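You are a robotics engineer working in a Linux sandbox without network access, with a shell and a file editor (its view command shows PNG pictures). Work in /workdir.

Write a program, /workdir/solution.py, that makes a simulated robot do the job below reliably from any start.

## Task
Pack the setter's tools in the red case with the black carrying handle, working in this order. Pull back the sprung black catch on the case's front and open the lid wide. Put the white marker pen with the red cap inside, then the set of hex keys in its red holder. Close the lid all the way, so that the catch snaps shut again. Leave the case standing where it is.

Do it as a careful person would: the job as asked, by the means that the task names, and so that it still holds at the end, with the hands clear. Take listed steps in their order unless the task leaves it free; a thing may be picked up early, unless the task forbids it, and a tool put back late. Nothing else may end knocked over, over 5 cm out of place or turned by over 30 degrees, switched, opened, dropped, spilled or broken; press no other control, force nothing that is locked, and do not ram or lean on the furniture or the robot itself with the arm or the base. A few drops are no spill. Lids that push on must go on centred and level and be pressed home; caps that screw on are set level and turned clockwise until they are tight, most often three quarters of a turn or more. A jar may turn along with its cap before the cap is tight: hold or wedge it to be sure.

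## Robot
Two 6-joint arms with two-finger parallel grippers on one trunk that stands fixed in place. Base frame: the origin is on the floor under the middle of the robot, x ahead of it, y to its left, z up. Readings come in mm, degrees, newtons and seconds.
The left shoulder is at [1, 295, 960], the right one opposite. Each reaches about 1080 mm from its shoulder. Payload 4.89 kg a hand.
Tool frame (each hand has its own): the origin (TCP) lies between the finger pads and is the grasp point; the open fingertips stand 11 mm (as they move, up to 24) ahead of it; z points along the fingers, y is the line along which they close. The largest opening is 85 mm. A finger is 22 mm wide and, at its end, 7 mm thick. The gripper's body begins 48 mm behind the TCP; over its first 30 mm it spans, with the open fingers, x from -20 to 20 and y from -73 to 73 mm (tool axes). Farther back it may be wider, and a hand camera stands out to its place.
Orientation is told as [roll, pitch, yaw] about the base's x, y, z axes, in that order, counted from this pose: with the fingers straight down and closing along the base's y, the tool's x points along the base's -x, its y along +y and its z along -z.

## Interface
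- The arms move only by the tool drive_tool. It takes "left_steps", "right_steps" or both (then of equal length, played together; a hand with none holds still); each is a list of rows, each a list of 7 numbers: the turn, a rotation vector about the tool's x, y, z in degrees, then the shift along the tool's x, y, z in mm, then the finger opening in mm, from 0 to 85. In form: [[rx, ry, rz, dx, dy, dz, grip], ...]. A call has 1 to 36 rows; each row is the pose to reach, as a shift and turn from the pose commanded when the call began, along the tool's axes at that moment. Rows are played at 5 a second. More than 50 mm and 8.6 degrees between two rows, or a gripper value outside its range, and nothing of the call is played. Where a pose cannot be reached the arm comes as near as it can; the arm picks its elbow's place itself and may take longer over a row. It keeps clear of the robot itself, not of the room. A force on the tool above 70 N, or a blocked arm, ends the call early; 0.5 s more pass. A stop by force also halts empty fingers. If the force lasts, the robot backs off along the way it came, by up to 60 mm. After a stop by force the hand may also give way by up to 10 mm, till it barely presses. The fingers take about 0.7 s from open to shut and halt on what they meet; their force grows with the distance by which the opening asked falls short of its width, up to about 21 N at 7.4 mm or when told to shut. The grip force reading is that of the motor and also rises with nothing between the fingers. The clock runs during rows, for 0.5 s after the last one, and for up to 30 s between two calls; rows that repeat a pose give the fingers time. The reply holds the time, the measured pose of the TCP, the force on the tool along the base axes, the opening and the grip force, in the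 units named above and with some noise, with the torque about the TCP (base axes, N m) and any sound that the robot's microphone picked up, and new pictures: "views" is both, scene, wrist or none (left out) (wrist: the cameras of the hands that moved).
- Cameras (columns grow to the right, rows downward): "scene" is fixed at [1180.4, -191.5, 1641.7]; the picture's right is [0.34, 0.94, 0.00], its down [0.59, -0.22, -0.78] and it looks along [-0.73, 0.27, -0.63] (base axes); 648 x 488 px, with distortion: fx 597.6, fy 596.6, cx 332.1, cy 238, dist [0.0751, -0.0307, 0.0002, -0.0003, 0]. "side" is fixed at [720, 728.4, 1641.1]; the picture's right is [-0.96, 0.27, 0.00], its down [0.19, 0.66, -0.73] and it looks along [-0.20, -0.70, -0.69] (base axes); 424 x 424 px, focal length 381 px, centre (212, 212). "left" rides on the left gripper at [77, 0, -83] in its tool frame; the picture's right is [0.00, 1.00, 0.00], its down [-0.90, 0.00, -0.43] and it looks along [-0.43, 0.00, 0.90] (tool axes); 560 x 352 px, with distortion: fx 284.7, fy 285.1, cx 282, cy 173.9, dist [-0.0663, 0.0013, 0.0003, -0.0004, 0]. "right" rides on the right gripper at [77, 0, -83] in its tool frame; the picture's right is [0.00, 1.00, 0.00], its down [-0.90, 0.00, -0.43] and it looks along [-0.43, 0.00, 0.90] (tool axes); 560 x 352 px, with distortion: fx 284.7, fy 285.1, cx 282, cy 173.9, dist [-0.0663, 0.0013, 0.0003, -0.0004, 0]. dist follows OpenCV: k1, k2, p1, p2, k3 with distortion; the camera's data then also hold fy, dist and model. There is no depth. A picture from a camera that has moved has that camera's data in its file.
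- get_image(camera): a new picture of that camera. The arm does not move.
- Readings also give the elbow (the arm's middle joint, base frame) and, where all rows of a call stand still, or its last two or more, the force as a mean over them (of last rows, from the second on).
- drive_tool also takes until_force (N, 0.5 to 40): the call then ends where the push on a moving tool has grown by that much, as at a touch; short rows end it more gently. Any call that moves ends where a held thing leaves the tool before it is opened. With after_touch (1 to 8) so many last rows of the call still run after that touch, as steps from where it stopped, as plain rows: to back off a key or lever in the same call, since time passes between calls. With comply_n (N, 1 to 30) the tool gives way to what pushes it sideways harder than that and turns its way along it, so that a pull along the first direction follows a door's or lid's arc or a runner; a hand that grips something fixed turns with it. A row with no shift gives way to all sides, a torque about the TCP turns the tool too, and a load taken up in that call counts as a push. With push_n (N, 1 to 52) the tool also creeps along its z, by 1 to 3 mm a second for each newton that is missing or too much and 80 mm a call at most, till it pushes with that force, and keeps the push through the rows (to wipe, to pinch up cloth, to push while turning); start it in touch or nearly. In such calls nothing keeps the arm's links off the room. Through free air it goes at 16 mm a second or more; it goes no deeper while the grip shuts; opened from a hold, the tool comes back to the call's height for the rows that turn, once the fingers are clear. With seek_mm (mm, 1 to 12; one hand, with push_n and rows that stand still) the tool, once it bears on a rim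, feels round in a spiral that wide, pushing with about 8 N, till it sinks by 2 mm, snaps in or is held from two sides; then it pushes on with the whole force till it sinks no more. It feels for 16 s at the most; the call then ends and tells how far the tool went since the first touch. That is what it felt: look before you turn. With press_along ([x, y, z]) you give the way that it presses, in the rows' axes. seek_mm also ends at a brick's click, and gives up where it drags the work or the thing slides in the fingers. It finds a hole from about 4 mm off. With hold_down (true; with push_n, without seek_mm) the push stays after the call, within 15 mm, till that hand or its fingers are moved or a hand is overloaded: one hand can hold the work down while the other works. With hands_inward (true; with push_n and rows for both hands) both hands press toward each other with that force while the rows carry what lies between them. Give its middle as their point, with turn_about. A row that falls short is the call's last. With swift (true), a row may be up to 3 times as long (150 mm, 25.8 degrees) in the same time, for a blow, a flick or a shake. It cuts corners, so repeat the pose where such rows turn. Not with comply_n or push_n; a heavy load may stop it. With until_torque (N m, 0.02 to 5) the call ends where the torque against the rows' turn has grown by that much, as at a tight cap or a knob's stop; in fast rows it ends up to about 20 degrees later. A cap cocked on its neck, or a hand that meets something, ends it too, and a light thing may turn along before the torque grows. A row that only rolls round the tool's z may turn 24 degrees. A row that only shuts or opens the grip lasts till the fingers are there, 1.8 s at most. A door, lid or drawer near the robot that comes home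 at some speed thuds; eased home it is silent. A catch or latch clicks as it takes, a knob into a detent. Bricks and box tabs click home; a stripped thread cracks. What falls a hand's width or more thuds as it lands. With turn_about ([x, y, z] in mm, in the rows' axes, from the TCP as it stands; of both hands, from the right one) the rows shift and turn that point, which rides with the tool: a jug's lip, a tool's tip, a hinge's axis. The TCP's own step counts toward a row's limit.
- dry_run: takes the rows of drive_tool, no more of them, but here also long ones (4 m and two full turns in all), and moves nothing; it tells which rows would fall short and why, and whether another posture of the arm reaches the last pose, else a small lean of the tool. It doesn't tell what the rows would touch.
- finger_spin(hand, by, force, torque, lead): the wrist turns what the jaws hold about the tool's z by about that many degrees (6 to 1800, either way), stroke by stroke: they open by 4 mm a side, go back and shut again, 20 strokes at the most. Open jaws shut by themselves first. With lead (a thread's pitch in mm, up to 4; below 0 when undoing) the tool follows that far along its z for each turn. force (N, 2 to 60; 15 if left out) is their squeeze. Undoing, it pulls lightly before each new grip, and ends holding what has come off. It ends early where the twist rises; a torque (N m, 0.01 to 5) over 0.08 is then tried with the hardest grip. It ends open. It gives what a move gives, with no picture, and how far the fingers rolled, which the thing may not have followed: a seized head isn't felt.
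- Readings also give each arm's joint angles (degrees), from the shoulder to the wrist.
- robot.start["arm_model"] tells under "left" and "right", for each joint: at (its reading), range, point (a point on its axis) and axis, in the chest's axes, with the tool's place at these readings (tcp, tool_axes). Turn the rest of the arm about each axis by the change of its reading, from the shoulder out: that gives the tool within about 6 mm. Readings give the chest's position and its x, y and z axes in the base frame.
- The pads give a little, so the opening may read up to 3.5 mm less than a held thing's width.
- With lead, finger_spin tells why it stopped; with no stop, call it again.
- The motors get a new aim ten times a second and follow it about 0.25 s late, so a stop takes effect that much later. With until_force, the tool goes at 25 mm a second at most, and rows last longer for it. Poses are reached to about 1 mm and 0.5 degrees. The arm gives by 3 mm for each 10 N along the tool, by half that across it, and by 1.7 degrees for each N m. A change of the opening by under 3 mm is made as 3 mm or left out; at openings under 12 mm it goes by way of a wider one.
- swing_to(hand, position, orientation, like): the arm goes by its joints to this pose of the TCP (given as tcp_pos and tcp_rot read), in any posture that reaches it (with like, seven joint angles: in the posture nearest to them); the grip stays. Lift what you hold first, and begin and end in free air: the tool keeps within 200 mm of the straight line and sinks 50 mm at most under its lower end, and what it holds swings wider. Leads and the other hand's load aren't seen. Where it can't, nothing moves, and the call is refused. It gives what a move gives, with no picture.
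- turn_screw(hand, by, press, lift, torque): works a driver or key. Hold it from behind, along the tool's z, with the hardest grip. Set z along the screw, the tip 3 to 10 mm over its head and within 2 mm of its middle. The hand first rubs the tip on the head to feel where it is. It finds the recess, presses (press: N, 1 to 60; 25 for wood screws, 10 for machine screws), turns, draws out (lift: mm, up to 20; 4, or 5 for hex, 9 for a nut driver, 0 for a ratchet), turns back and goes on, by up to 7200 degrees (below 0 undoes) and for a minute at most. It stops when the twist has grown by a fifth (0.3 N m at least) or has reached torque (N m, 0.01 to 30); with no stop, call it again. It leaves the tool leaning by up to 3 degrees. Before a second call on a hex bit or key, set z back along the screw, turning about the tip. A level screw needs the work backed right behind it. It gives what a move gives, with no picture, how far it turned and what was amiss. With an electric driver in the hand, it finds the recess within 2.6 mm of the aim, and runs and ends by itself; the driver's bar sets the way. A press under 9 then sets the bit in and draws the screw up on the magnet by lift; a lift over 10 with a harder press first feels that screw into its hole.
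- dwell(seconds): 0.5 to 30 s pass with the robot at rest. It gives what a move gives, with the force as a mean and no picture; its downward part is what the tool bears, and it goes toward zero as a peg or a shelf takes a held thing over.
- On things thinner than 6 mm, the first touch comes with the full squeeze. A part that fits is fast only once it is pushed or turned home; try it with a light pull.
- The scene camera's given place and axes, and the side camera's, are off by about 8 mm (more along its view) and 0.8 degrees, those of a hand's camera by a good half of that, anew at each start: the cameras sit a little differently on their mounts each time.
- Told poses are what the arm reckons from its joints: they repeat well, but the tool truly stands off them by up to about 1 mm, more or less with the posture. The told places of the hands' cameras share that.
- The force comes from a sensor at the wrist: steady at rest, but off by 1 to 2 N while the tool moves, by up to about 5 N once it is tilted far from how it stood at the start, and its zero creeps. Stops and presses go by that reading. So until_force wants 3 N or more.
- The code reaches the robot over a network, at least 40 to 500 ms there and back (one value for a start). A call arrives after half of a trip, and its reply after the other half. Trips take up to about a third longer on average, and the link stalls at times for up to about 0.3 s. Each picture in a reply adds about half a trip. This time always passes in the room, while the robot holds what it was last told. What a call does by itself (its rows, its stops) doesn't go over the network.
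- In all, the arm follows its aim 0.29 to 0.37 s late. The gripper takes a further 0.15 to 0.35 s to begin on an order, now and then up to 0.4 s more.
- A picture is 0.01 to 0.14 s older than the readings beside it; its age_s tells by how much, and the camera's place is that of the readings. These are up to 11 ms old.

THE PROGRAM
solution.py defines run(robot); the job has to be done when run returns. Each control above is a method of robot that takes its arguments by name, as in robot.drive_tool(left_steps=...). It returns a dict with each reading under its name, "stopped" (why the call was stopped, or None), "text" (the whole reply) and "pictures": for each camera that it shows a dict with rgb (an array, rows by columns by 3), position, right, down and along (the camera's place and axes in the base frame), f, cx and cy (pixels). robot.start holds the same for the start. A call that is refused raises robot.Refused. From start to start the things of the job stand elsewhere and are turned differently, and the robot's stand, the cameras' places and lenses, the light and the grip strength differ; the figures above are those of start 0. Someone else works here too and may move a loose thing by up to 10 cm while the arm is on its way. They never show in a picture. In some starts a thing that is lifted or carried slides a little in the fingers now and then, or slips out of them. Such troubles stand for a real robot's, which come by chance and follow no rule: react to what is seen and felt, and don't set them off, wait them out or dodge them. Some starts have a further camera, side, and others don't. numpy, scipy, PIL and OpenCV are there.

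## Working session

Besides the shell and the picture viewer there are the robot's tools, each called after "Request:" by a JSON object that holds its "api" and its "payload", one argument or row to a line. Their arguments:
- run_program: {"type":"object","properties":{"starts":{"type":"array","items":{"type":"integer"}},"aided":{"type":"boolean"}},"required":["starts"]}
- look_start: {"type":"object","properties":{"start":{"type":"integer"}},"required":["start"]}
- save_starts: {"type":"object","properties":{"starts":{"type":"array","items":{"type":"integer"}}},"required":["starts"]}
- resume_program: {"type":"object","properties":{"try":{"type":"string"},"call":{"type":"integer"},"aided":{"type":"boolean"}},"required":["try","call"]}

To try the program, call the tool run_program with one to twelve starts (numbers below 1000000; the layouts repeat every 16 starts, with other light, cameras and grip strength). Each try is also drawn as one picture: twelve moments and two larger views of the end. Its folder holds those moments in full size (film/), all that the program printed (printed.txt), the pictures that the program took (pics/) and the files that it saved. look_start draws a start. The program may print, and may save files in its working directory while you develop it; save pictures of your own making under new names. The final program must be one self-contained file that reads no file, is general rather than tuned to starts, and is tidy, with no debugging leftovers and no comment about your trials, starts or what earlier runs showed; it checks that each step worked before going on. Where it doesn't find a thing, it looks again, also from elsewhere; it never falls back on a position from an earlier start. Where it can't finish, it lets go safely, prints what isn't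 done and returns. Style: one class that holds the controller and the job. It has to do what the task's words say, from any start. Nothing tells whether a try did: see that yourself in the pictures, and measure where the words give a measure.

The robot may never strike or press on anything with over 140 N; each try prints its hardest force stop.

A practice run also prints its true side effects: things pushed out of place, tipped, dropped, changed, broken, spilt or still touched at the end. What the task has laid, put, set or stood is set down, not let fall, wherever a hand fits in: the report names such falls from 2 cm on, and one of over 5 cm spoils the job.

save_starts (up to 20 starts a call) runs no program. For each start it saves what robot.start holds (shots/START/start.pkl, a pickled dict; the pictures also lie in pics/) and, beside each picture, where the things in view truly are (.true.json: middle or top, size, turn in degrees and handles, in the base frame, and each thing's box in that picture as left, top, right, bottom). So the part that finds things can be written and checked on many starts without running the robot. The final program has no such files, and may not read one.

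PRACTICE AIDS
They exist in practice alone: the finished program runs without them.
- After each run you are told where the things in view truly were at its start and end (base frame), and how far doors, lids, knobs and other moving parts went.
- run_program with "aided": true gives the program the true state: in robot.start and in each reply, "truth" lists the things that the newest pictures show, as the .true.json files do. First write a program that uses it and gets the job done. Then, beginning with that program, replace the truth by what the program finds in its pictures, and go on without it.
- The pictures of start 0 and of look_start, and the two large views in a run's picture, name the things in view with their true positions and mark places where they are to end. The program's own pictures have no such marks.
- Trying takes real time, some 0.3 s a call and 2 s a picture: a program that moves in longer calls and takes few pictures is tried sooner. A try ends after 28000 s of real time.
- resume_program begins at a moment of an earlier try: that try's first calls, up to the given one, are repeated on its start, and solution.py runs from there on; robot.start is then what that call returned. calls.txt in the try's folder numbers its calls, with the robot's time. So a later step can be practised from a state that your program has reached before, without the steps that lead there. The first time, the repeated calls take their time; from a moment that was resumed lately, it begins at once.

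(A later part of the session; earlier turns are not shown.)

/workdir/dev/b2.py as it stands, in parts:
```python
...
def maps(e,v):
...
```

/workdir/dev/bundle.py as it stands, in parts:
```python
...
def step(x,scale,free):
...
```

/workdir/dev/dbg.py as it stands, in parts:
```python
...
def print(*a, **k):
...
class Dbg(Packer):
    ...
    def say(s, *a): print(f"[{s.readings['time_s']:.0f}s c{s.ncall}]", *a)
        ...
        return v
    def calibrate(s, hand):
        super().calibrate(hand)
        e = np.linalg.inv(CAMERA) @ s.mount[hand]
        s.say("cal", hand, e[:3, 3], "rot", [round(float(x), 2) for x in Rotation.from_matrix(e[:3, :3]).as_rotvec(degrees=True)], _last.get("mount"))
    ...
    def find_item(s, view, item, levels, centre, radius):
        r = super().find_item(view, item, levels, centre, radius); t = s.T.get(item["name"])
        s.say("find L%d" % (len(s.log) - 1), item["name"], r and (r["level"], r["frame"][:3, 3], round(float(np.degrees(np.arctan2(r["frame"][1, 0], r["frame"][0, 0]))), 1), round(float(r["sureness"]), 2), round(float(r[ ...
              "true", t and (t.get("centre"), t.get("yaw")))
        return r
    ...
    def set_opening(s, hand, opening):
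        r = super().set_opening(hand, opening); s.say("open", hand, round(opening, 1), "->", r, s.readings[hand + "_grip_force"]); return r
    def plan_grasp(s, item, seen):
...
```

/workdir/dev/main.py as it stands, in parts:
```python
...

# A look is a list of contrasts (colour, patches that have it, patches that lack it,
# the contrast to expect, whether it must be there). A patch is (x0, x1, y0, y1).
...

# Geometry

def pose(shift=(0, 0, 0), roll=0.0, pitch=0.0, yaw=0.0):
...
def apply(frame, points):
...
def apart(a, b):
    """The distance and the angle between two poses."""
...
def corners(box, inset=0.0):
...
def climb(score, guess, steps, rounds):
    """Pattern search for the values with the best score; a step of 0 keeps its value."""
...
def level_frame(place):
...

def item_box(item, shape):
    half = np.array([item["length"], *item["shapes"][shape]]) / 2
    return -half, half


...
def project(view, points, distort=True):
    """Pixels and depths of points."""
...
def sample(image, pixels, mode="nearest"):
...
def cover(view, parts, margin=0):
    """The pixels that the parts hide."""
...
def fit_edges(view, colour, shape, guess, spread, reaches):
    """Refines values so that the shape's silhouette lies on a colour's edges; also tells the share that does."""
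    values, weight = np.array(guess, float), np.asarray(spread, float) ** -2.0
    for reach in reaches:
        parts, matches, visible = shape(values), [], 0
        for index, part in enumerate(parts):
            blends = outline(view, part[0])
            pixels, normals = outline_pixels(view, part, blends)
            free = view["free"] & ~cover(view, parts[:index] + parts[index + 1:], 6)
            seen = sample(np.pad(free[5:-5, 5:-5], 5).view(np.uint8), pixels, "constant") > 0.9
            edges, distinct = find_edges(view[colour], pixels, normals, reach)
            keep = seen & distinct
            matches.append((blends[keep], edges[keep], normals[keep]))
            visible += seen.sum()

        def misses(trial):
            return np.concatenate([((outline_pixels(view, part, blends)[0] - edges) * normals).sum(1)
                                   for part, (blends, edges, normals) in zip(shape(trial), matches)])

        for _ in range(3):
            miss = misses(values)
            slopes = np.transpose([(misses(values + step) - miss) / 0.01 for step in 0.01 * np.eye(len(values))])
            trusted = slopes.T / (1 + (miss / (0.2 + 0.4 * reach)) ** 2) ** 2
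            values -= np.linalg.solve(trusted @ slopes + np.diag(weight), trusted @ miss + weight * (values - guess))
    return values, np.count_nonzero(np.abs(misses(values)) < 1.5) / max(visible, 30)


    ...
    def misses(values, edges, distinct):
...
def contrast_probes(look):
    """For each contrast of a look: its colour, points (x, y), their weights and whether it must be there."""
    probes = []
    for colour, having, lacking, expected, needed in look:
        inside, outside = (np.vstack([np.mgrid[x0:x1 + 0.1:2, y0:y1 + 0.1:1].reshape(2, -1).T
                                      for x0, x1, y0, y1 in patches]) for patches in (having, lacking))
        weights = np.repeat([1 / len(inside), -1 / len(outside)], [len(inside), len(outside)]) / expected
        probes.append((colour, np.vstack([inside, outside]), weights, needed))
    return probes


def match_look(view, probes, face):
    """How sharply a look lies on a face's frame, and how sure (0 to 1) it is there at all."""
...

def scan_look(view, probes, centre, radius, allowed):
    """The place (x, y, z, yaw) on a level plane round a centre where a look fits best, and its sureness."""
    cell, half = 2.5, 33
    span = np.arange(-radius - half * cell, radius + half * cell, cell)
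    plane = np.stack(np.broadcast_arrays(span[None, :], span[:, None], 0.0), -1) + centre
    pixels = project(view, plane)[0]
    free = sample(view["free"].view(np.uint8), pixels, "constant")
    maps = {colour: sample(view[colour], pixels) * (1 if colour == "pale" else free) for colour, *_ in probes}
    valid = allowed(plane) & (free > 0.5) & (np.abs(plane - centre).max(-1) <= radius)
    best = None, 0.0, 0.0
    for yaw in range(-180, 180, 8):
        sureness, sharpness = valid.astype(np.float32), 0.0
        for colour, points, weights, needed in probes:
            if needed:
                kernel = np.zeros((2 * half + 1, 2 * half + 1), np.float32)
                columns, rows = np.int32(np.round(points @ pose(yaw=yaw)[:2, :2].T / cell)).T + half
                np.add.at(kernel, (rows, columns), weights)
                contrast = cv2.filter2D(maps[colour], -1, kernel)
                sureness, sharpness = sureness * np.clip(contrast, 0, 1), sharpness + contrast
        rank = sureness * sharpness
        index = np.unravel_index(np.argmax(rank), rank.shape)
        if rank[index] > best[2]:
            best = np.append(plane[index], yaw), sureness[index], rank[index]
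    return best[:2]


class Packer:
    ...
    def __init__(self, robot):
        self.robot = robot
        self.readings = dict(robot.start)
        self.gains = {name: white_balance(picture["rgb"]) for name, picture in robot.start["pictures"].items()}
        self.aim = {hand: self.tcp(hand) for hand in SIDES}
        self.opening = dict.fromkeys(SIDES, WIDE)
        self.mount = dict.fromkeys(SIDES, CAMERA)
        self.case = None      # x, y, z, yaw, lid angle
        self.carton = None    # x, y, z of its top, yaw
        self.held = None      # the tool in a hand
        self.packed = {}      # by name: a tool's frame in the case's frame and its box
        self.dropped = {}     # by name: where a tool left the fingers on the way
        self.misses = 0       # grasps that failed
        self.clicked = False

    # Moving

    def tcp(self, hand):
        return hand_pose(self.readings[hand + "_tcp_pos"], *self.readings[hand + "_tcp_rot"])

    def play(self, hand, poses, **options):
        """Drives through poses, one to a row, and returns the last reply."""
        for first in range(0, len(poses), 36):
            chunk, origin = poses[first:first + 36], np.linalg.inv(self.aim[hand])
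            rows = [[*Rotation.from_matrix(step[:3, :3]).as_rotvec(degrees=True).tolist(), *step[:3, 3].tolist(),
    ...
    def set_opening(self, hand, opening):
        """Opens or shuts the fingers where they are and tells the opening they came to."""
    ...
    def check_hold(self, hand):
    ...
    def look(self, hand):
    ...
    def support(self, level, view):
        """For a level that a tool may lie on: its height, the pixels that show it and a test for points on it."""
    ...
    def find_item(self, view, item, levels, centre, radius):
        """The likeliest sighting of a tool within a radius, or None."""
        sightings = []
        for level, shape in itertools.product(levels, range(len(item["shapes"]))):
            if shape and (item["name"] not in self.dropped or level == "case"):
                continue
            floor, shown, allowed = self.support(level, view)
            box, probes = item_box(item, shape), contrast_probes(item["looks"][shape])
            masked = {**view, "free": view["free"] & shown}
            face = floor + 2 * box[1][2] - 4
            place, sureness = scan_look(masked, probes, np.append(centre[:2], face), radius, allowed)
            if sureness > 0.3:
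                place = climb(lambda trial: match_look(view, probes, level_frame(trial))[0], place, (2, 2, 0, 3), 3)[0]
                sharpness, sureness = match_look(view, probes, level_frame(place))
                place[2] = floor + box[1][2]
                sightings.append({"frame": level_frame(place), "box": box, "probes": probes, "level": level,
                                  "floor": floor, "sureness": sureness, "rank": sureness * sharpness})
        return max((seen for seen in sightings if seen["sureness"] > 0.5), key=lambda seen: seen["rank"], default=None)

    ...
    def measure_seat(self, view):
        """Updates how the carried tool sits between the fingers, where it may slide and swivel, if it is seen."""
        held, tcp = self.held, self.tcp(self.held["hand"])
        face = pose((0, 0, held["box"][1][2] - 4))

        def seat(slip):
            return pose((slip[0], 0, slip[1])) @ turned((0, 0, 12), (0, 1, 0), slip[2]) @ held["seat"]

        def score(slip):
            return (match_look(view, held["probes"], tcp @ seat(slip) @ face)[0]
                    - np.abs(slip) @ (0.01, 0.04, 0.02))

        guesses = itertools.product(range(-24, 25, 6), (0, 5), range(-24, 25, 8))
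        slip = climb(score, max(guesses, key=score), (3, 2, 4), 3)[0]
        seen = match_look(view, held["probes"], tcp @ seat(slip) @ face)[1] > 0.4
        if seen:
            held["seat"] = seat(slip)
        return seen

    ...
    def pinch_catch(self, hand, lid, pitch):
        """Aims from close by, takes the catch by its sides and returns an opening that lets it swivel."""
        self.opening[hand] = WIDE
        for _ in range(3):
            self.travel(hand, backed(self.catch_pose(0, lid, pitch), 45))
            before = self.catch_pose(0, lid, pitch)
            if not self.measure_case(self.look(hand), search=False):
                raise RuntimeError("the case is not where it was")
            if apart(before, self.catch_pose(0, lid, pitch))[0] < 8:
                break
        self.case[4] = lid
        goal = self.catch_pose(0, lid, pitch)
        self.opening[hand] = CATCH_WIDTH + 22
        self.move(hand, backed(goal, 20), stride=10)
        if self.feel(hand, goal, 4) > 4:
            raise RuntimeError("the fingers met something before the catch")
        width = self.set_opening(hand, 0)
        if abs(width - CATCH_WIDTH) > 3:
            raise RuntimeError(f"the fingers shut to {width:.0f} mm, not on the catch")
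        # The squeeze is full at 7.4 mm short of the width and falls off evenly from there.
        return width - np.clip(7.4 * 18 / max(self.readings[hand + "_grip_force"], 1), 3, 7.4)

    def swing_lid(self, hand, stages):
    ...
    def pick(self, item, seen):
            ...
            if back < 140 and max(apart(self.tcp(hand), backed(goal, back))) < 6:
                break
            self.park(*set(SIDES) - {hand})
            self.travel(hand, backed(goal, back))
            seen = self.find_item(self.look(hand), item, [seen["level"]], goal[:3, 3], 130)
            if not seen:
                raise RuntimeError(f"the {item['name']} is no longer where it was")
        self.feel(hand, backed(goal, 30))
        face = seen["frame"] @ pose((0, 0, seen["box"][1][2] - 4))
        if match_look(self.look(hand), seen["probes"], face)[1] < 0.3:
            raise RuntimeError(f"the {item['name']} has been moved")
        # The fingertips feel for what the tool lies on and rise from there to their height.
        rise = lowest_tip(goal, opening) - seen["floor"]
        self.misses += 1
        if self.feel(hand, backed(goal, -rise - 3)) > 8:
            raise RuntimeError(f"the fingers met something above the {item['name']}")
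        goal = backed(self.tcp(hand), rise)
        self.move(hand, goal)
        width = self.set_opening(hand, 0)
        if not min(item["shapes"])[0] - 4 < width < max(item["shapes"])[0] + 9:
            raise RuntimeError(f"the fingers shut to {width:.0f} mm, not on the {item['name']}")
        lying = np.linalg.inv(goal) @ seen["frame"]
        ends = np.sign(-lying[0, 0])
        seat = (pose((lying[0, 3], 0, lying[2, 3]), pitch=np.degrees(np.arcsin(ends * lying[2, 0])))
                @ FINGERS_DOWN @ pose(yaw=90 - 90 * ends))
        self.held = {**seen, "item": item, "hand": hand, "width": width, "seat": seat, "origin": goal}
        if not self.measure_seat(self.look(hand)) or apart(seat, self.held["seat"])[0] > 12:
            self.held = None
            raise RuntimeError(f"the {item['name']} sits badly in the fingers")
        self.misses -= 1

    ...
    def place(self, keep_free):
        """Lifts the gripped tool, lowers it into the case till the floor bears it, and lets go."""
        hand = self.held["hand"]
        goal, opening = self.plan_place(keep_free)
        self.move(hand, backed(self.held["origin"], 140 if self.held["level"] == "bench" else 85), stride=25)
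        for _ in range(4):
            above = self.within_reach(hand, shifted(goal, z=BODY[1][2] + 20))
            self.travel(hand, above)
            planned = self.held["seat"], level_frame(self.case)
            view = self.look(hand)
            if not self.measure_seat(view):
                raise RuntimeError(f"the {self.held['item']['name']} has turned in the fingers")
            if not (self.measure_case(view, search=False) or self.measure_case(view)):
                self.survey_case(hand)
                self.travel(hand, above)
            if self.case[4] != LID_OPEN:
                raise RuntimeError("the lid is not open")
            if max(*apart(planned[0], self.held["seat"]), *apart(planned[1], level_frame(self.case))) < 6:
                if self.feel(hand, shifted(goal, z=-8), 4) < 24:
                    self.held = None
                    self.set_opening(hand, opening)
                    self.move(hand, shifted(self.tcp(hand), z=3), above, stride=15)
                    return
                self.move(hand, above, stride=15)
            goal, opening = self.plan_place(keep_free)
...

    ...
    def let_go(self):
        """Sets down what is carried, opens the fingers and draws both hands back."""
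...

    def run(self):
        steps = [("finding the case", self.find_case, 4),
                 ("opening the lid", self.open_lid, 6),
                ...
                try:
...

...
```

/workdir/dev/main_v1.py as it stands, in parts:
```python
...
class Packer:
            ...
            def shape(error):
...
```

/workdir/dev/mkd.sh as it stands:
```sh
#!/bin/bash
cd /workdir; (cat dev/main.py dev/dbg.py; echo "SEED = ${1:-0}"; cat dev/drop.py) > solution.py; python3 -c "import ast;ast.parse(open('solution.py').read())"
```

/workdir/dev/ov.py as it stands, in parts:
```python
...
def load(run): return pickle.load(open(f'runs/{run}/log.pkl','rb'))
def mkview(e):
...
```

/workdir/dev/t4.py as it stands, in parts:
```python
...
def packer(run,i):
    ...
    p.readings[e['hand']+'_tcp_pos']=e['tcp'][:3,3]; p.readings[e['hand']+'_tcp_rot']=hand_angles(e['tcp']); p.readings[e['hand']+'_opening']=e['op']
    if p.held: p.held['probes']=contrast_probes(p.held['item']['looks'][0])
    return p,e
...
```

View /workdir/view/m.png

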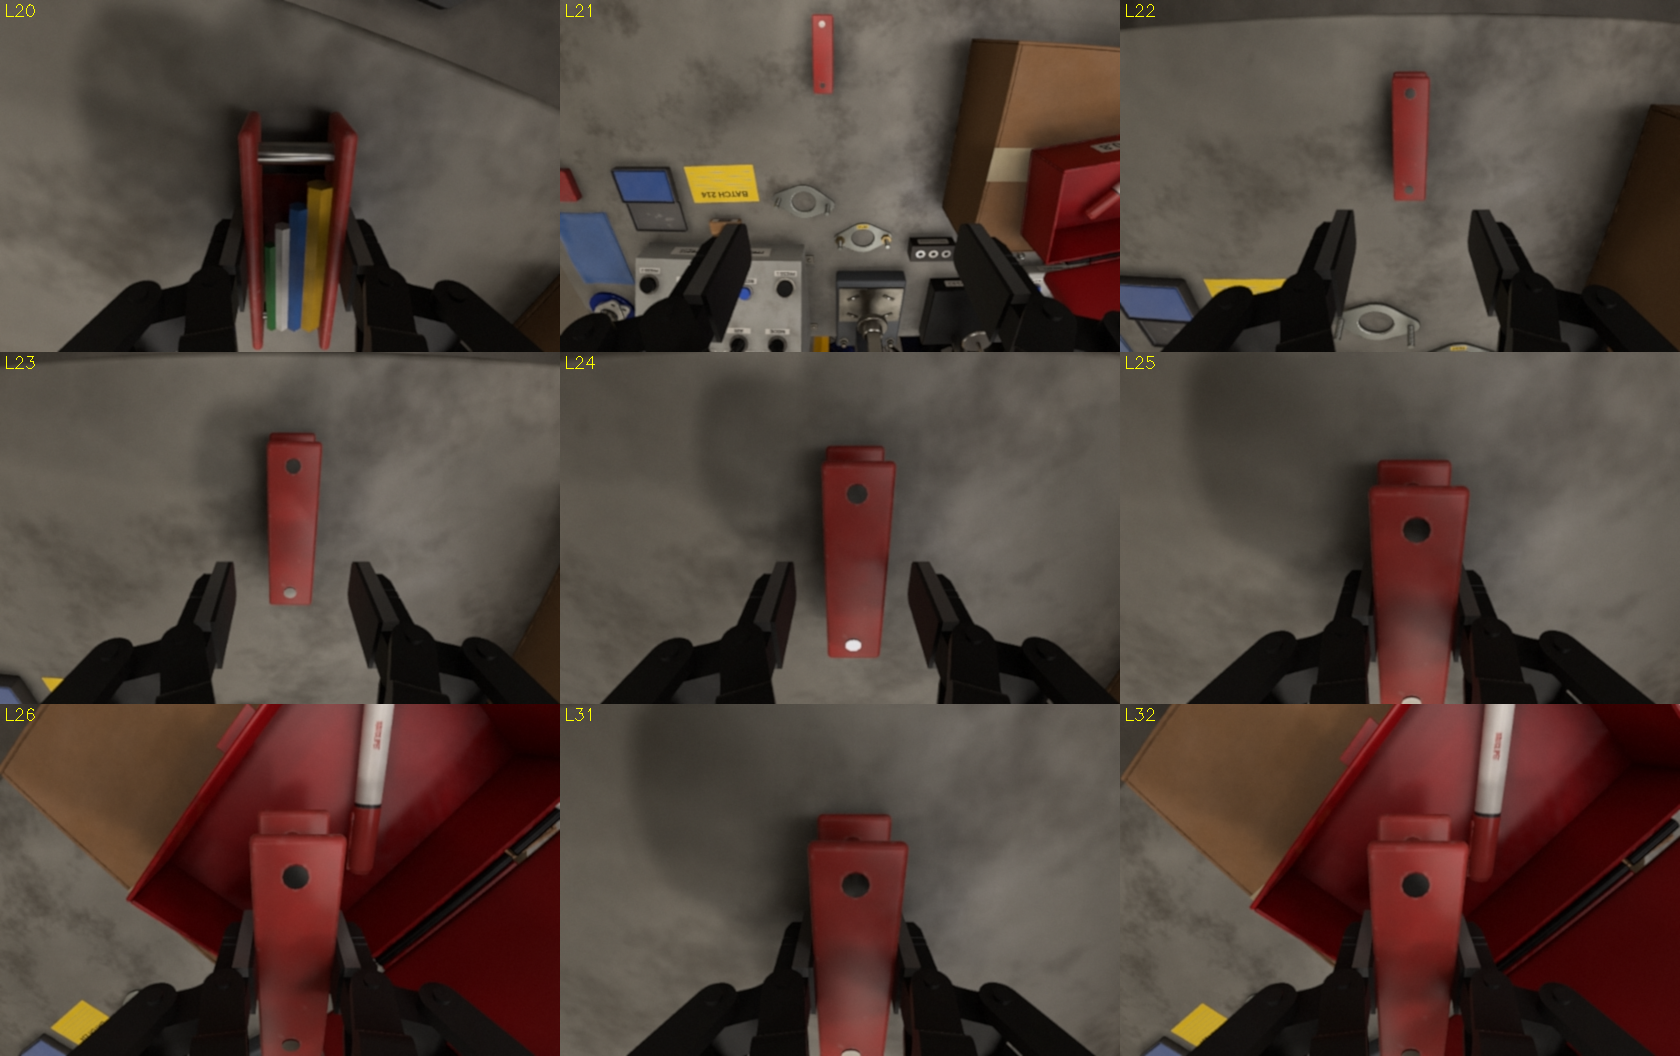

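```bash
cd /workdir && for s in 6 9 11 8; do grep -E "STAGED|find L|Trouble" runs/015_start$s/trace.txt | cut -c1-200 | sed 's/array//g' | awk '/STAGED/{n=0} {if(n++<3)print}' | tail -4; echo; done
```

```text
[326s c146] find L40 hex key set ('bench', ([ 556.3, -207.8,  833.5]), 151.0, 1.0, 8.74) true ([557.0, -204.0, 834.0], 152.0)
[369s c161] STAGED hex key set at [-14.4 -50.4 130. ] -> case [  7.3 -27.2  18.5] 91 carton [24.  -8.8 18.5] 103.0 tilt 180 [954.0, 982.0]
Trouble packing the hex key set: the hex key set slipped out of the fingers.
[382s c168] find L46 hex key set None true ([677.0, -11.0, 968.0], 103.0)

[213s c103] find L28 marker pen ('case', ([689. ,  93.8, 961.5]), -52.0, 1.0, 9.14) true ([690.0, 92.0, 963.0], -51.0)
[305s c143] STAGED hex key set at [ -10.2 -154.8  130. ] -> case [ -44.3 -151.9   19. ] -22 carton [-61.  -90.8  19. ] -25.0 tilt 90 [950.0, 986.0]
Trouble packing the hex key set: the hex key set slipped out of the fingers.
[316s c149] find L42 hex key set None true ([640.0, -92.0, 968.0], -25.0)

[83s c40] find L10 marker pen ('bench', ([660.2, 255.7, 828.3]), 145.0, 1.0, 9.17) true ([660.0, 256.0, 829.0], 144.0)
[103s c49] STAGED marker pen at [-55.   87.4 130. ] -> case [-60.9  95.5  74.7] 207 carton [ 10.1 162.4  74.7] 167.0 tilt 0 [1014.0, 1033.0]
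Trouble packing the marker pen: the marker pen slipped out of the fingers.
[114s c55] find L14 marker pen None true ([662.0, 163.0, 1024.0], 167.0)

[132s c56] find L14 marker pen None true ([614.0, 227.0, 829.0], -77.0)
[183s c74] STAGED marker pen at [-43.9 101.2 130. ] -> case [  -9.8  344.9 -120.5] -75 carton [  69.   292.6 -120.5] -99.0 tilt 162 [816.0, 841.0]
Trouble packing the marker pen: the marker pen slipped out of the fingers.
[198s c81] find L21 marker pen None true ([773.0, 242.0, 829.0], -99.0)
```

```bash
cd /workdir && python3 - <<'EOF'
import pickle,cv2,numpy as np
ims=[]
for run,idx in (('015_start6',46),('015_start9',42),('015_start9',43),('015_start9',44),('015_start11',14),('015_start8',24)):
    L=pickle.load(open(f'runs/{run}/log.pkl','rb')); im=np.ascontiguousarray(L[idx]['pic']['rgb'][...,::-1]); im=cv2.resize(im,None,fx=1.4,fy=1.4,interpolation=cv2.INTER_CUBIC); cv2.putText(im,f'{run} L{idx}',(4,16),0,0.55,(0,255,255),1); ims.append(im)
cv2.imwrite('view/m.png',np.vstack([np.hstack(ims[k:k+2]) for k in range(0,6,2)]))
EOF
```

```text
(no output)
```

View /workdir/view/m.png

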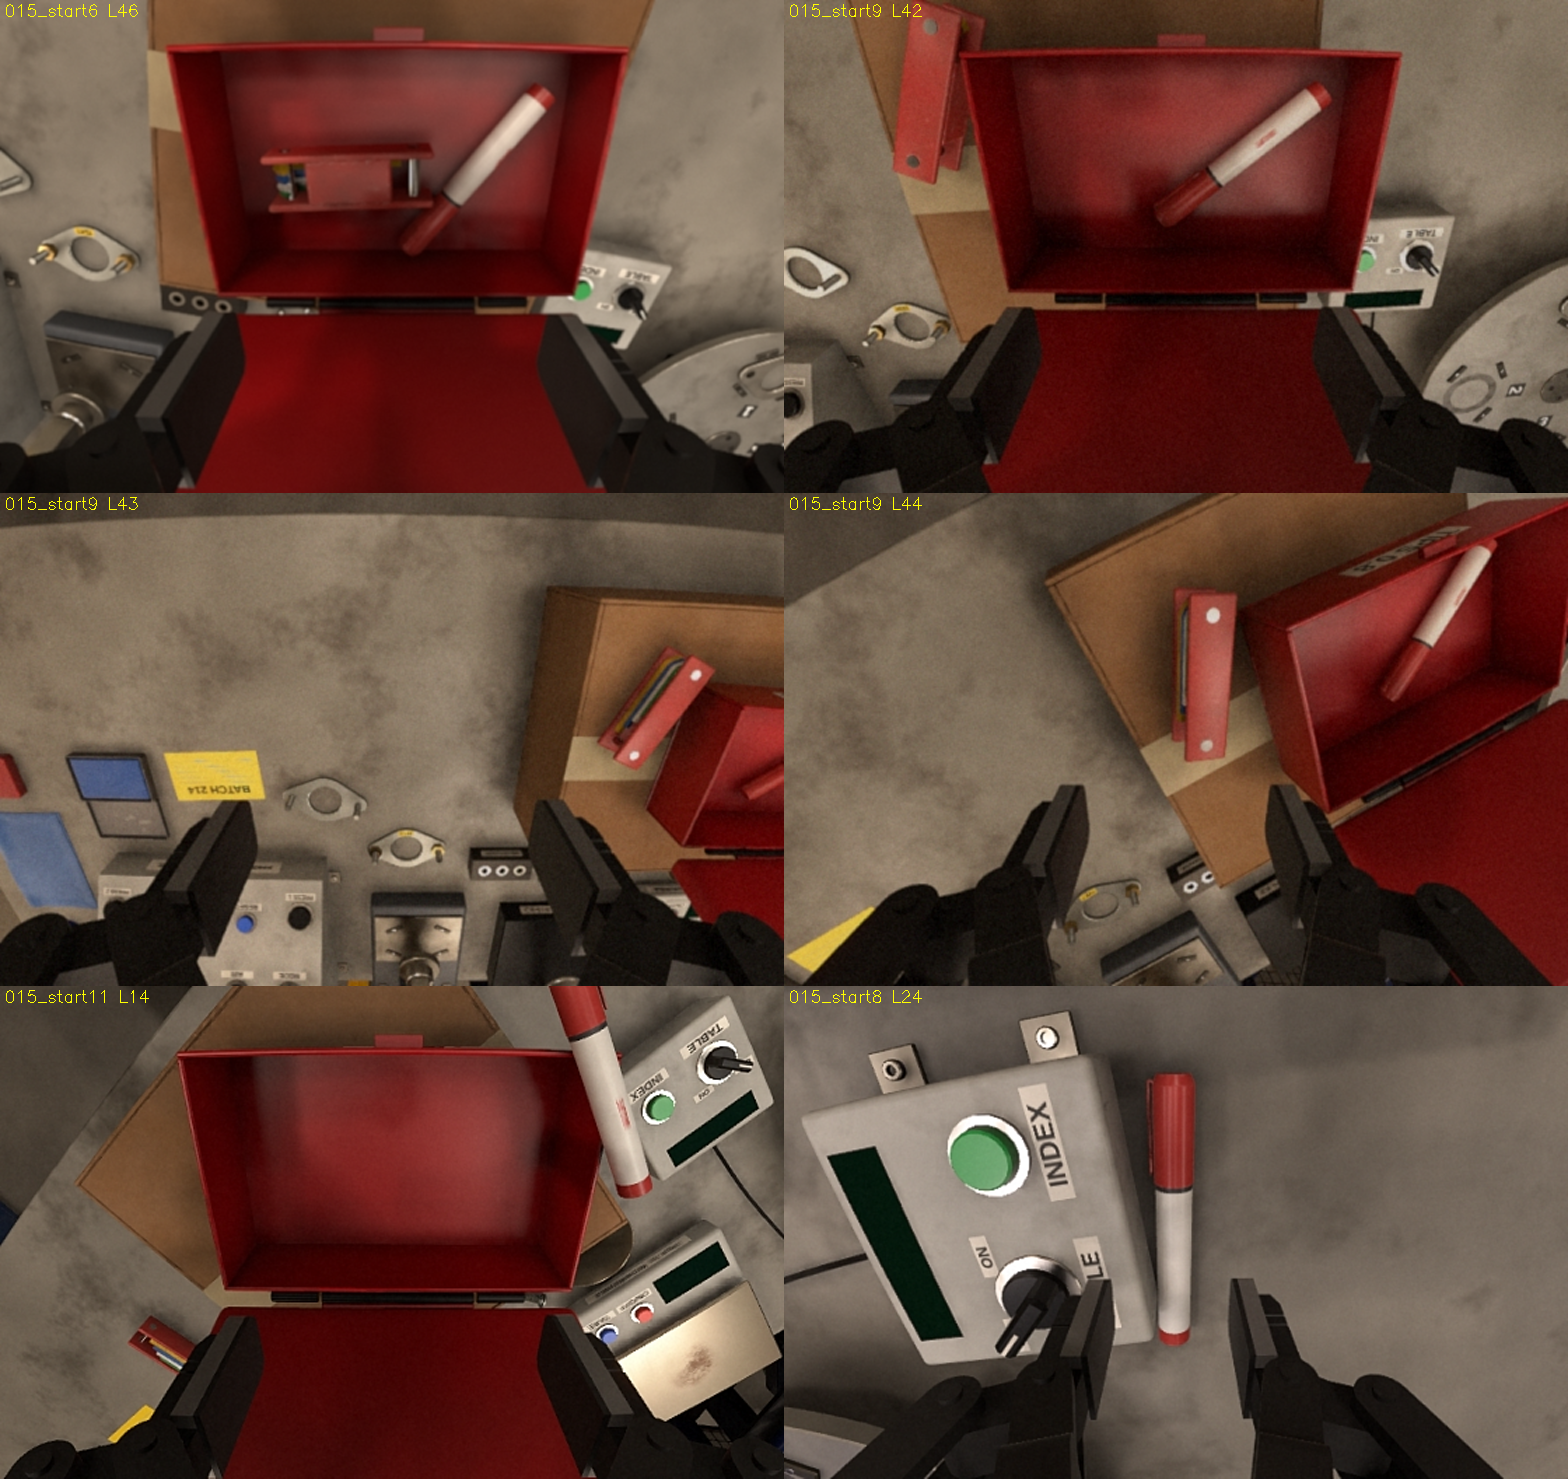

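```bash
cd /workdir && python3 - <<'EOF'
s=open('dev/main.py').read()
def rep(a,b,n=1):
    global s
    assert s.count(a)==n,(a,s.count(a))
    s=s.replace(a,b)
a=s.index('# A look is a list of contrasts'); b=s.index('# Geometry')
s=s[:a]+'''# A tool lies in one of several ways, each with its width, height and look. A look is a list
# of contrasts on a level face: (colour, patches that have it, patches that lack it, the
# contrast to expect, whether it must be there). A patch is (x0, x1, y0, y1).
BARREL, CAP, PLUG = (-59, 18, -6, 6), (22, 67, -7, 7), (-67, -61, -6, 6)
MARKER = {
    "name": "marker pen", "side": "left", "length": 136, "tips": 1.5, "grips": (2, -6, -16, -28, 38, -42, 52, -54),
    "ways": [{"width": 16.5, "height": 18, "face": 14, "look": [
        ("pale", [BARREL], [(-59, 18, 10, 16), (-59, 18, -16, -10)], 0.3, True),
        ("red", [CAP], [BARREL], 0.6, True),
        ("red", [PLUG], [BARREL], 0.3, True),
        ("pale", [(-59, -51, -6, 6), (10, 18, -6, 6)], [PLUG, (20, 28, -6, 6)], 0.6, False),
        ("red", [CAP], [(22, 67, 11, 17), (22, 67, -17, -11), (70, 78, -7, 7)], 1.0, False),
    ]}],
}
KEY_BARS, CHEEKS = (-45, 20, -11, 9), [(-52, 52, 13, 18), (-52, 52, -18, -13)]
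CHEEK_ENDS = ("red", [(42, 52, 13, 18), (42, 52, -18, -13), (-52, -42, 13, 18), (-52, -42, -18, -13)],
              [(55, 65, -18, 18), (-65, -55, -18, 18)], 0.5, False)
HEX_KEYS = {
    "name": "hex key set", "side": "right", "length": 106, "tips": 4.0, "grips": (0, -8, 8, -18, 18, -30, 30, -42, 42),
    "ways": [{"width": 36, "height": 28, "face": 24, "look": [
        *(("red", [cheek], [KEY_BARS], 0.3, True) for cheek in CHEEKS),
        ("yellow", [(-46, 32, -12, -4)], [(-46, 22, -3, 7)], 0.12, True),
        ("yellow", [(24, 32, -12, -4), (-46, -38, -12, -4)], [(35, 43, -12, -4), (-58, -50, -12, -4)], 0.2, False),
        CHEEK_ENDS,
    ]}, {"width": 28, "height": 36, "face": 36, "look": [
        # On its side: a red plate with the heads of two pins.
        ("red", [(-36, 36, -10, 10)], [], 0.7, True),
        *(("red", [(x - 8, x + 8, 7, 11), (x - 8, x + 8, -11, -7)], [(x - 2, x + 2, -2, 2)], 0.25, True)
          for x in (-43, 43)),
        ("red", [(-50, 50, -12, 12)], [(-50, 50, 16, 22), (-50, 50, -22, -16)], 0.5, False),
    ]}, {"width": 36, "height": 28, "face": 26, "look": [
        # Upside down: a red web between the cheeks, which is open at both ends.
        ("red", [(-24, 24, -11, 11)], [], 0.7, True),
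        *(("red", [(x - 9, x + 9, y - 2, y + 2)], [(x - 8, x + 8, -10, 10)], 0.2, True)
          for x in (-38, 38) for y in (-16, 16)),
        CHEEK_ENDS,
    ]}],
}


'''+s[b:]
rep('''def item_box(item, shape):
    half = np.array([item["length"], *item["shapes"][shape]]) / 2
    return -half, half
''','''def item_box(item, way):
    half = np.array([item["length"], way["width"], way["height"]]) / 2
    return -half, half
''')
rep('''        inside, outside = (np.vstack([np.mgrid[x0:x1 + 0.1:2, y0:y1 + 0.1:1].reshape(2, -1).T
                                      for x0, x1, y0, y1 in patches]) for patches in (having, lacking))
        weights = np.repeat([1 / len(inside), -1 / len(outside)], [len(inside), len(outside)]) / expected
        probes.append((colour, np.vstack([inside, outside]), weights, needed))
''','''        grids = [np.vstack([np.mgrid[x0:x1 + 0.1:2, y0:y1 + 0.1:1].reshape(2, -1).T for x0, x1, y0, y1 in patches])
                 for patches in (having, lacking) if patches]
        weights = [np.full(len(grid), sign / len(grid) / expected) for grid, sign in zip(grids, (1, -1))]
        probes.append((colour, np.vstack(grids), np.concatenate(weights), needed))
''')
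rep('''        for level, shape in itertools.product(levels, range(len(item["shapes"]))):
            if shape and (item["name"] not in self.dropped or level == "case"):
                continue
            floor, shown, allowed = self.support(level, view)
            box, probes = item_box(item, shape), contrast_probes(item["looks"][shape])
            masked = {**view, "free": view["free"] & shown}
            face = floor + 2 * box[1][2] - 4
            place, sureness = scan_look(masked, probes, np.append(centre[:2], face), radius, allowed)
''','''        for level, way in itertools.product(levels, item["ways"] if item["name"] in self.dropped else item["ways"][:1]):
            floor, shown, allowed = self.support(level, view)
            box, probes = item_box(item, way), contrast_probes(way["look"])
            masked = {**view, "free": view["free"] & shown}
            place, sureness = scan_look(masked, probes, np.append(centre[:2], floor + way["face"]), radius, allowed)
''')
rep('''                                  "floor": floor, "sureness": sureness, "rank": sureness * sharpness})''',
'''                                  "face": pose((0, 0, way["face"] - box[1][2])), "floor": floor,
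                                  "sureness": sureness, "rank": sureness * sharpness})''')
rep('''        face = pose((0, 0, held["box"][1][2] - 4))
''','''        face = held["face"]
''')
rep('''        face = seen["frame"] @ pose((0, 0, seen["box"][1][2] - 4))
        if match_look(self.look(hand), seen["probes"], face)[1] < 0.3:''','''        if match_look(self.look(hand), seen["probes"], seen["frame"] @ seen["face"])[1] < 0.3:''')
rep('''        if not min(item["shapes"])[0] - 4 < width < max(item["shapes"])[0] + 9:''','''        if not any(-4 < width - way["width"] < 9 for way in item["ways"]):''')
rep('''        if not self.measure_seat(self.look(hand)) or apart(seat, self.held["seat"])[0] > 12:
''','''        sits = self.measure_seat(self.look(hand)) and apart(seat, self.held["seat"])[0] < 12
        if not sits and self.misses < 3:
''')
rep('''            if not self.measure_seat(view):
                raise RuntimeError(f"the {self.held['item']['name']} has turned in the fingers")
''','''            self.measure_seat(view)
''')
rep('''        # The squeeze is full at 7.4 mm short of the width and falls off evenly from there.
        return width - np.clip(7.4 * 18 / max(self.readings[hand + "_grip_force"], 1), 3, 7.4)
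''','''        # The squeeze is full at 7.4 mm short of the width and falls off evenly; it eases by 3 mm or not at all.
        squeeze = self.readings[hand + "_grip_force"]
        return width - np.clip(7.4 * 18 / squeeze, 3, 4.2) if squeeze > 19 else 0
''')
# metric tolerance
rep('''    return values, np.count_nonzero(np.abs(misses(values)) < 1.5) / max(visible, 30)''',
'''    tolerance = 1 + view["focal"][0] / np.linalg.norm(shape(values)[-1][0].mean(0) - view["pose"][:3, 3])
    return values, np.count_nonzero(np.abs(misses(values)) < tolerance) / max(visible, 30)''')
rep('''            self.misses = 0
            for _ in range(tries):
                try:
                    step()
                    break
                except (RuntimeError, self.robot.Refused) as trouble:
                    print(f"Trouble {name}: {trouble}.")
                    self.let_go()
            else:
                print("Not done: " + ", ".join(name for name, *_ in steps[index:]) + ".")
                return
''','''            if not self.attempt(name, step, tries):
                print("Not done: " + ", ".join(name for name, *_ in steps[index:]) + ".")
                return
''')
rep('''    def run(self):
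''','''    def attempt(self, name, step, tries):
        """Repeats a step till it works, the tries are used up or the same thing keeps going wrong."""
        self.misses, troubles = 0, []
        while len(troubles) < tries and troubles[-6:] != troubles[-1:] * 6 or not troubles:
            try:
                step()
                return True
            except (RuntimeError, self.robot.Refused) as trouble:
                print(f"Trouble {name}: {trouble}.")
                troubles.append(str(trouble))
                self.let_go()
        return False

    def run(self):
''')
open('dev/main.py','w').write(s)
d=open('dev/dbg.py').read()
d=d.replace('''    def calibrate(s, hand):''','''    def check_hold(s, hand):
        h = s.held
        try: super().check_hold(hand)
        except RuntimeError:
            tcp = s.tcp(hand)[:3, 3]; t = s.readings["time_s"] - s.tgrip; C = np.linalg.inv(level_frame(s.case))
            s.say("SLIP", h["item"]["name"], "after %.1fs" % t, "from origin", tcp - h["origin"][:3, 3], "in case", apply(C, tcp), s.readings["stopped"]); s.slipped = h["item"]["name"]
            raise
    def calibrate(s, hand):''')
d=d.replace('''r = super().set_opening(hand, opening); s.say(''','''r = super().set_opening(hand, opening); s.tgrip = s.readings["time_s"]; s.say(''')
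d=d.replace('''"true", t and (t.get("centre"), t.get("yaw")))''','''r and r["box"][1][1:] * 2, r and r["face"][2, 3], "true", t and (t.get("centre"), t.get("yaw"), t.get("tilt")))''')
open('dev/dbg.py','w').write(d)
EOF
cat > dev/t6.py <<'EOF'
"""t6.py item run:idx:level ... -> all sightings"""
import sys; sys.path.insert(0,'dev')
from t4 import *
import main
item=HEX_KEYS if sys.argv[1]=='h' else MARKER
for a in sys.argv[2:]:
    run,i,level=a.split(':'); p,e=packer(run,int(i)); p.dropped[item['name']]=1; v=mkview({**e,'held':None}); t=e['truth'].get(item['name']); o=[]
    for k,way in enumerate(item['ways']):
        r=p.find_item(v,{**item,'ways':[way]},[level],e['tcp'][:3,3]+(30,0,0),250)
        o.append(r and (np.round(r['frame'][:2,3]-t['centre'][:2]).tolist(),round((np.degrees(np.arctan2(r['frame'][1,0],r['frame'][0,0]))-t['yaw']+90)%180-90),round(float(r['sureness']),2),round(float(r['rank']),1)))
    print(a,'tilt',t['tilt'],*o)
EOF
sed -i "s/    if p.held: p.held\['probes'\]=contrast_probes(p.held\['item'\]\['looks'\]\[0\])//" dev/t4.py
python3 dev/t6.py h 018_start102:{16,18,21,22,23,24}:bench 015_start6:46:case 015_start9:{42,43,44}:carton 015_start9:42:case 018_start101:28:case 018_start101:15:case
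```

```text
018_start102:16:bench tilt 0 ([-2.0, -1.0], 1, 1.0, 7.9) None None
018_start102:18:bench tilt 0 ([-3.0, -0.0], 1, 1.0, 9.3) None None
018_start102:21:bench tilt 90 None ([-1.0, -10.0], -12, 0.98, 5.4) None
018_start102:22:bench tilt 90 None ([-4.0, -9.0], 12, 1.0, 6.3) None
018_start102:23:bench tilt 90 None ([-3.0, -9.0], 12, 0.97, 6.3) None
018_start102:24:bench tilt 90 None ([0.0, -1.0], 0, 1.0, 7.3) None
015_start6:46:case tilt 180 None ([36.0, 29.0], 66, 1.0, 6.7) ([-4.0, 0.0], 0, 1.0, 15.5)
015_start9:42:carton tilt 90 None ([4.0, 6.0], 13, 1.0, 6.8) None
015_start9:43:carton tilt 90 ([-4.0, -14.0], 1, 0.91, 5.0) ([1.0, -2.0], 0, 1.0, 6.5) ([0.0, -7.0], 14, 0.74, 7.1)
015_start9:44:carton tilt 90 None ([0.0, -2.0], 0, 0.88, 5.8) None
015_start9:42:case tilt 90 None ([58.0, 248.0], 56, 1.0, 5.2) ([36.0, 186.0], -48, 0.51, 4.3)
018_start101:28:case tilt 0 ([1.0, -2.0], 0, 1.0, 10.4) ([45.0, 44.0], 85, 1.0, 6.2) ([-16.0, 45.0], -18, 0.97, 8.2)
018_start101:15:case tilt 0 None ([-13.0, 450.0], 48, 1.0, 5.4) None
```

```bash
cd /workdir && python3 - <<'EOF'
s=open('dev/main.py').read()
def rep(a,b,n=1):
    global s
    assert s.count(a)==n,(a,s.count(a))
    s=s.replace(a,b)
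rep('''        *(("red", [(x - 8, x + 8, 7, 11), (x - 8, x + 8, -11, -7)], [(x - 2, x + 2, -2, 2)], 0.25, True)
          for x in (-43, 43)),
        ("red", [(-50, 50, -12, 12)], [(-50, 50, 16, 22), (-50, 50, -22, -16)], 0.5, False),
''','''        *(("red", [(pin + x - 1, pin + x + 1, y - 2, y + 2)], [(pin - 2, pin + 2, -2, 2)], 0.3, True)
          for pin in (-43, 43) for x, y in ((-8, 0), (8, 0), (0, -9), (0, 9))),
''')
rep('''x - 8, x + 8, -10, 10)], 0.2, True)''','''x - 8, x + 8, -10, 10)], 0.25, True)''')
rep('''"rank": sureness * sharpness})''','''"rank": sureness * sharpness / len(probes)})''')
rep('''            masked = {**view, "free": view["free"] & shown}
''','''            masked = {**view, "free": view["free"] & shown & ~cover(view, others)}
''')
rep('''        sightings = []
''','''        others = [(apply(level_frame(self.case) @ place, corners(box)), 3) for place, box in self.packed.values()]
        sightings = []
''')
rep('''    maps = {colour: sample(view[colour], pixels) * (1 if colour == "pale" else free) for colour, *_ in probes}
''','''    maps = {colour: sample(view[colour], pixels) for colour, *_ in probes}
    maps["red"] = maps["red"] * free + hidden_red * (1 - free)
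''')
rep('''def scan_look(view, probes, centre, radius, allowed):''','''def scan_look(view, probes, centre, radius, allowed, hidden_red):''')
rep('''            place, sureness = scan_look(masked, probes, np.append(centre[:2], floor + way["face"]), radius, allowed)
''','''            place, sureness = scan_look(masked, probes, np.append(centre[:2], floor + way["face"]), radius, allowed,
                                        hidden_red=0.7 * (level == "case"))
''')
open('dev/main.py','w').write(s)
EOF
time python3 dev/t6.py h 018_start102:{16,18,21,22,23,24}:bench 015_start6:46:case 015_start9:{42,43,44}:carton 015_start9:42:case 018_start101:28:case 018_start101:15:case 018_start101:{16,21}:bench
```

```text
018_start102:16:bench tilt 0 ([-2.0, -1.0], 1, 1.0, 1.6) None None
018_start102:18:bench tilt 0 ([-3.0, -0.0], 1, 1.0, 1.9) None None
018_start102:21:bench tilt 90 None None None
018_start102:22:bench tilt 90 None None None
018_start102:23:bench tilt 90 None None None
018_start102:24:bench tilt 90 None None None
015_start6:46:case tilt 180 None None None
015_start9:42:carton tilt 90 None ([-1.0, -3.0], 0, 0.6, 1.0) None
015_start9:43:carton tilt 90 ([-4.0, -14.0], 1, 0.91, 1.0) None ([0.0, -7.0], 14, 0.74, 1.0)
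015_start9:44:carton tilt 90 None ([0.0, -2.0], 0, 0.71, 1.2) None
015_start9:42:case tilt 90 None None None
018_start101:28:case tilt 0 ([1.0, -2.0], 0, 1.0, 2.1) None None
018_start101:15:case tilt 0 None None None
018_start101:16:bench tilt 0 ([-1.0, -2.0], 0, 1.0, 1.5) None None
018_start101:21:bench tilt 0 ([-2.0, -2.0], 0, 1.0, 1.5) None None
real	1m1.595s
user	0m59.982s
sys	0m0.543s
```

```bash
cd /workdir && cat > dev/t7.py <<'EOF'
import sys; sys.path.insert(0,'dev')
from t4 import *
item=HEX_KEYS; ims=[]
for a in sys.argv[1:]:
    run,i,k=a.split(':'); p,e=packer(run,int(i)); v=mkview({**e,'held':None}); t=e['truth'].get(item['name']); way=item['ways'][int(k)]; pr=contrast_probes(way['look'])
    pl=np.array([*t['centre'][:2],t['foot_top_z'][0]+way['face'],t['yaw']])
    pl2=climb(lambda q: match_look(v,pr,level_frame(q))[0],pl,(2,2,0,3),3)[0]; f=level_frame(pl2)
    print(a,pl2-pl,np.array([w@sample(v[c],project(v,pts@f[:3,:2].T+f[:3,3])[0]) for c,pts,w,n in pr]))
    g=np.mgrid[-30:30:.25,-65:65:.25]; P=np.stack([g[1],g[0],0*g[0]],-1); px=project(v,apply(f,P))[0]
    rgb=np.stack([sample(e['pic']['rgb'][...,c].astype(np.float32),px) for c in (2,1,0)],-1); red=sample(v['red'],px)[...,None]*np.ones(3)*255
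    ims.append(np.hstack([rgb,red]).astype(np.uint8))
cv2.imwrite('view/m.png',np.vstack(ims))
EOF
python3 dev/t7.py 018_start102:{21,23}:1 015_start6:46:2 015_start9:{43,44}:1
```

```text
018_start102:21:1 [-2.5 -0.5  0.   0.8] [1.3 0.2 0.8 0.6 1.4 1.1 1.3 1.8 1.6]
018_start102:23:1 [ 0.  -0.5  0.   0.8] [ 1.2 -0.7  0.2  1.1  2.1  2.7  2.7  1.7  2.7]
015_start6:46:2 [-4.5  0.   0.  -0.8] [1.1 3.  3.4 2.4 2.4 0.5]
015_start9:43:1 [ 1.5 -2.5  0.   0. ] [1.1 1.9 1.8 2.1 2.4 0.7 0.9 1.1 2.3]
015_start9:44:1 [ 0.  -1.5  0.   0. ] [0.9 2.  1.  2.2 1.9 1.3 0.6 2.4 1.7]
```

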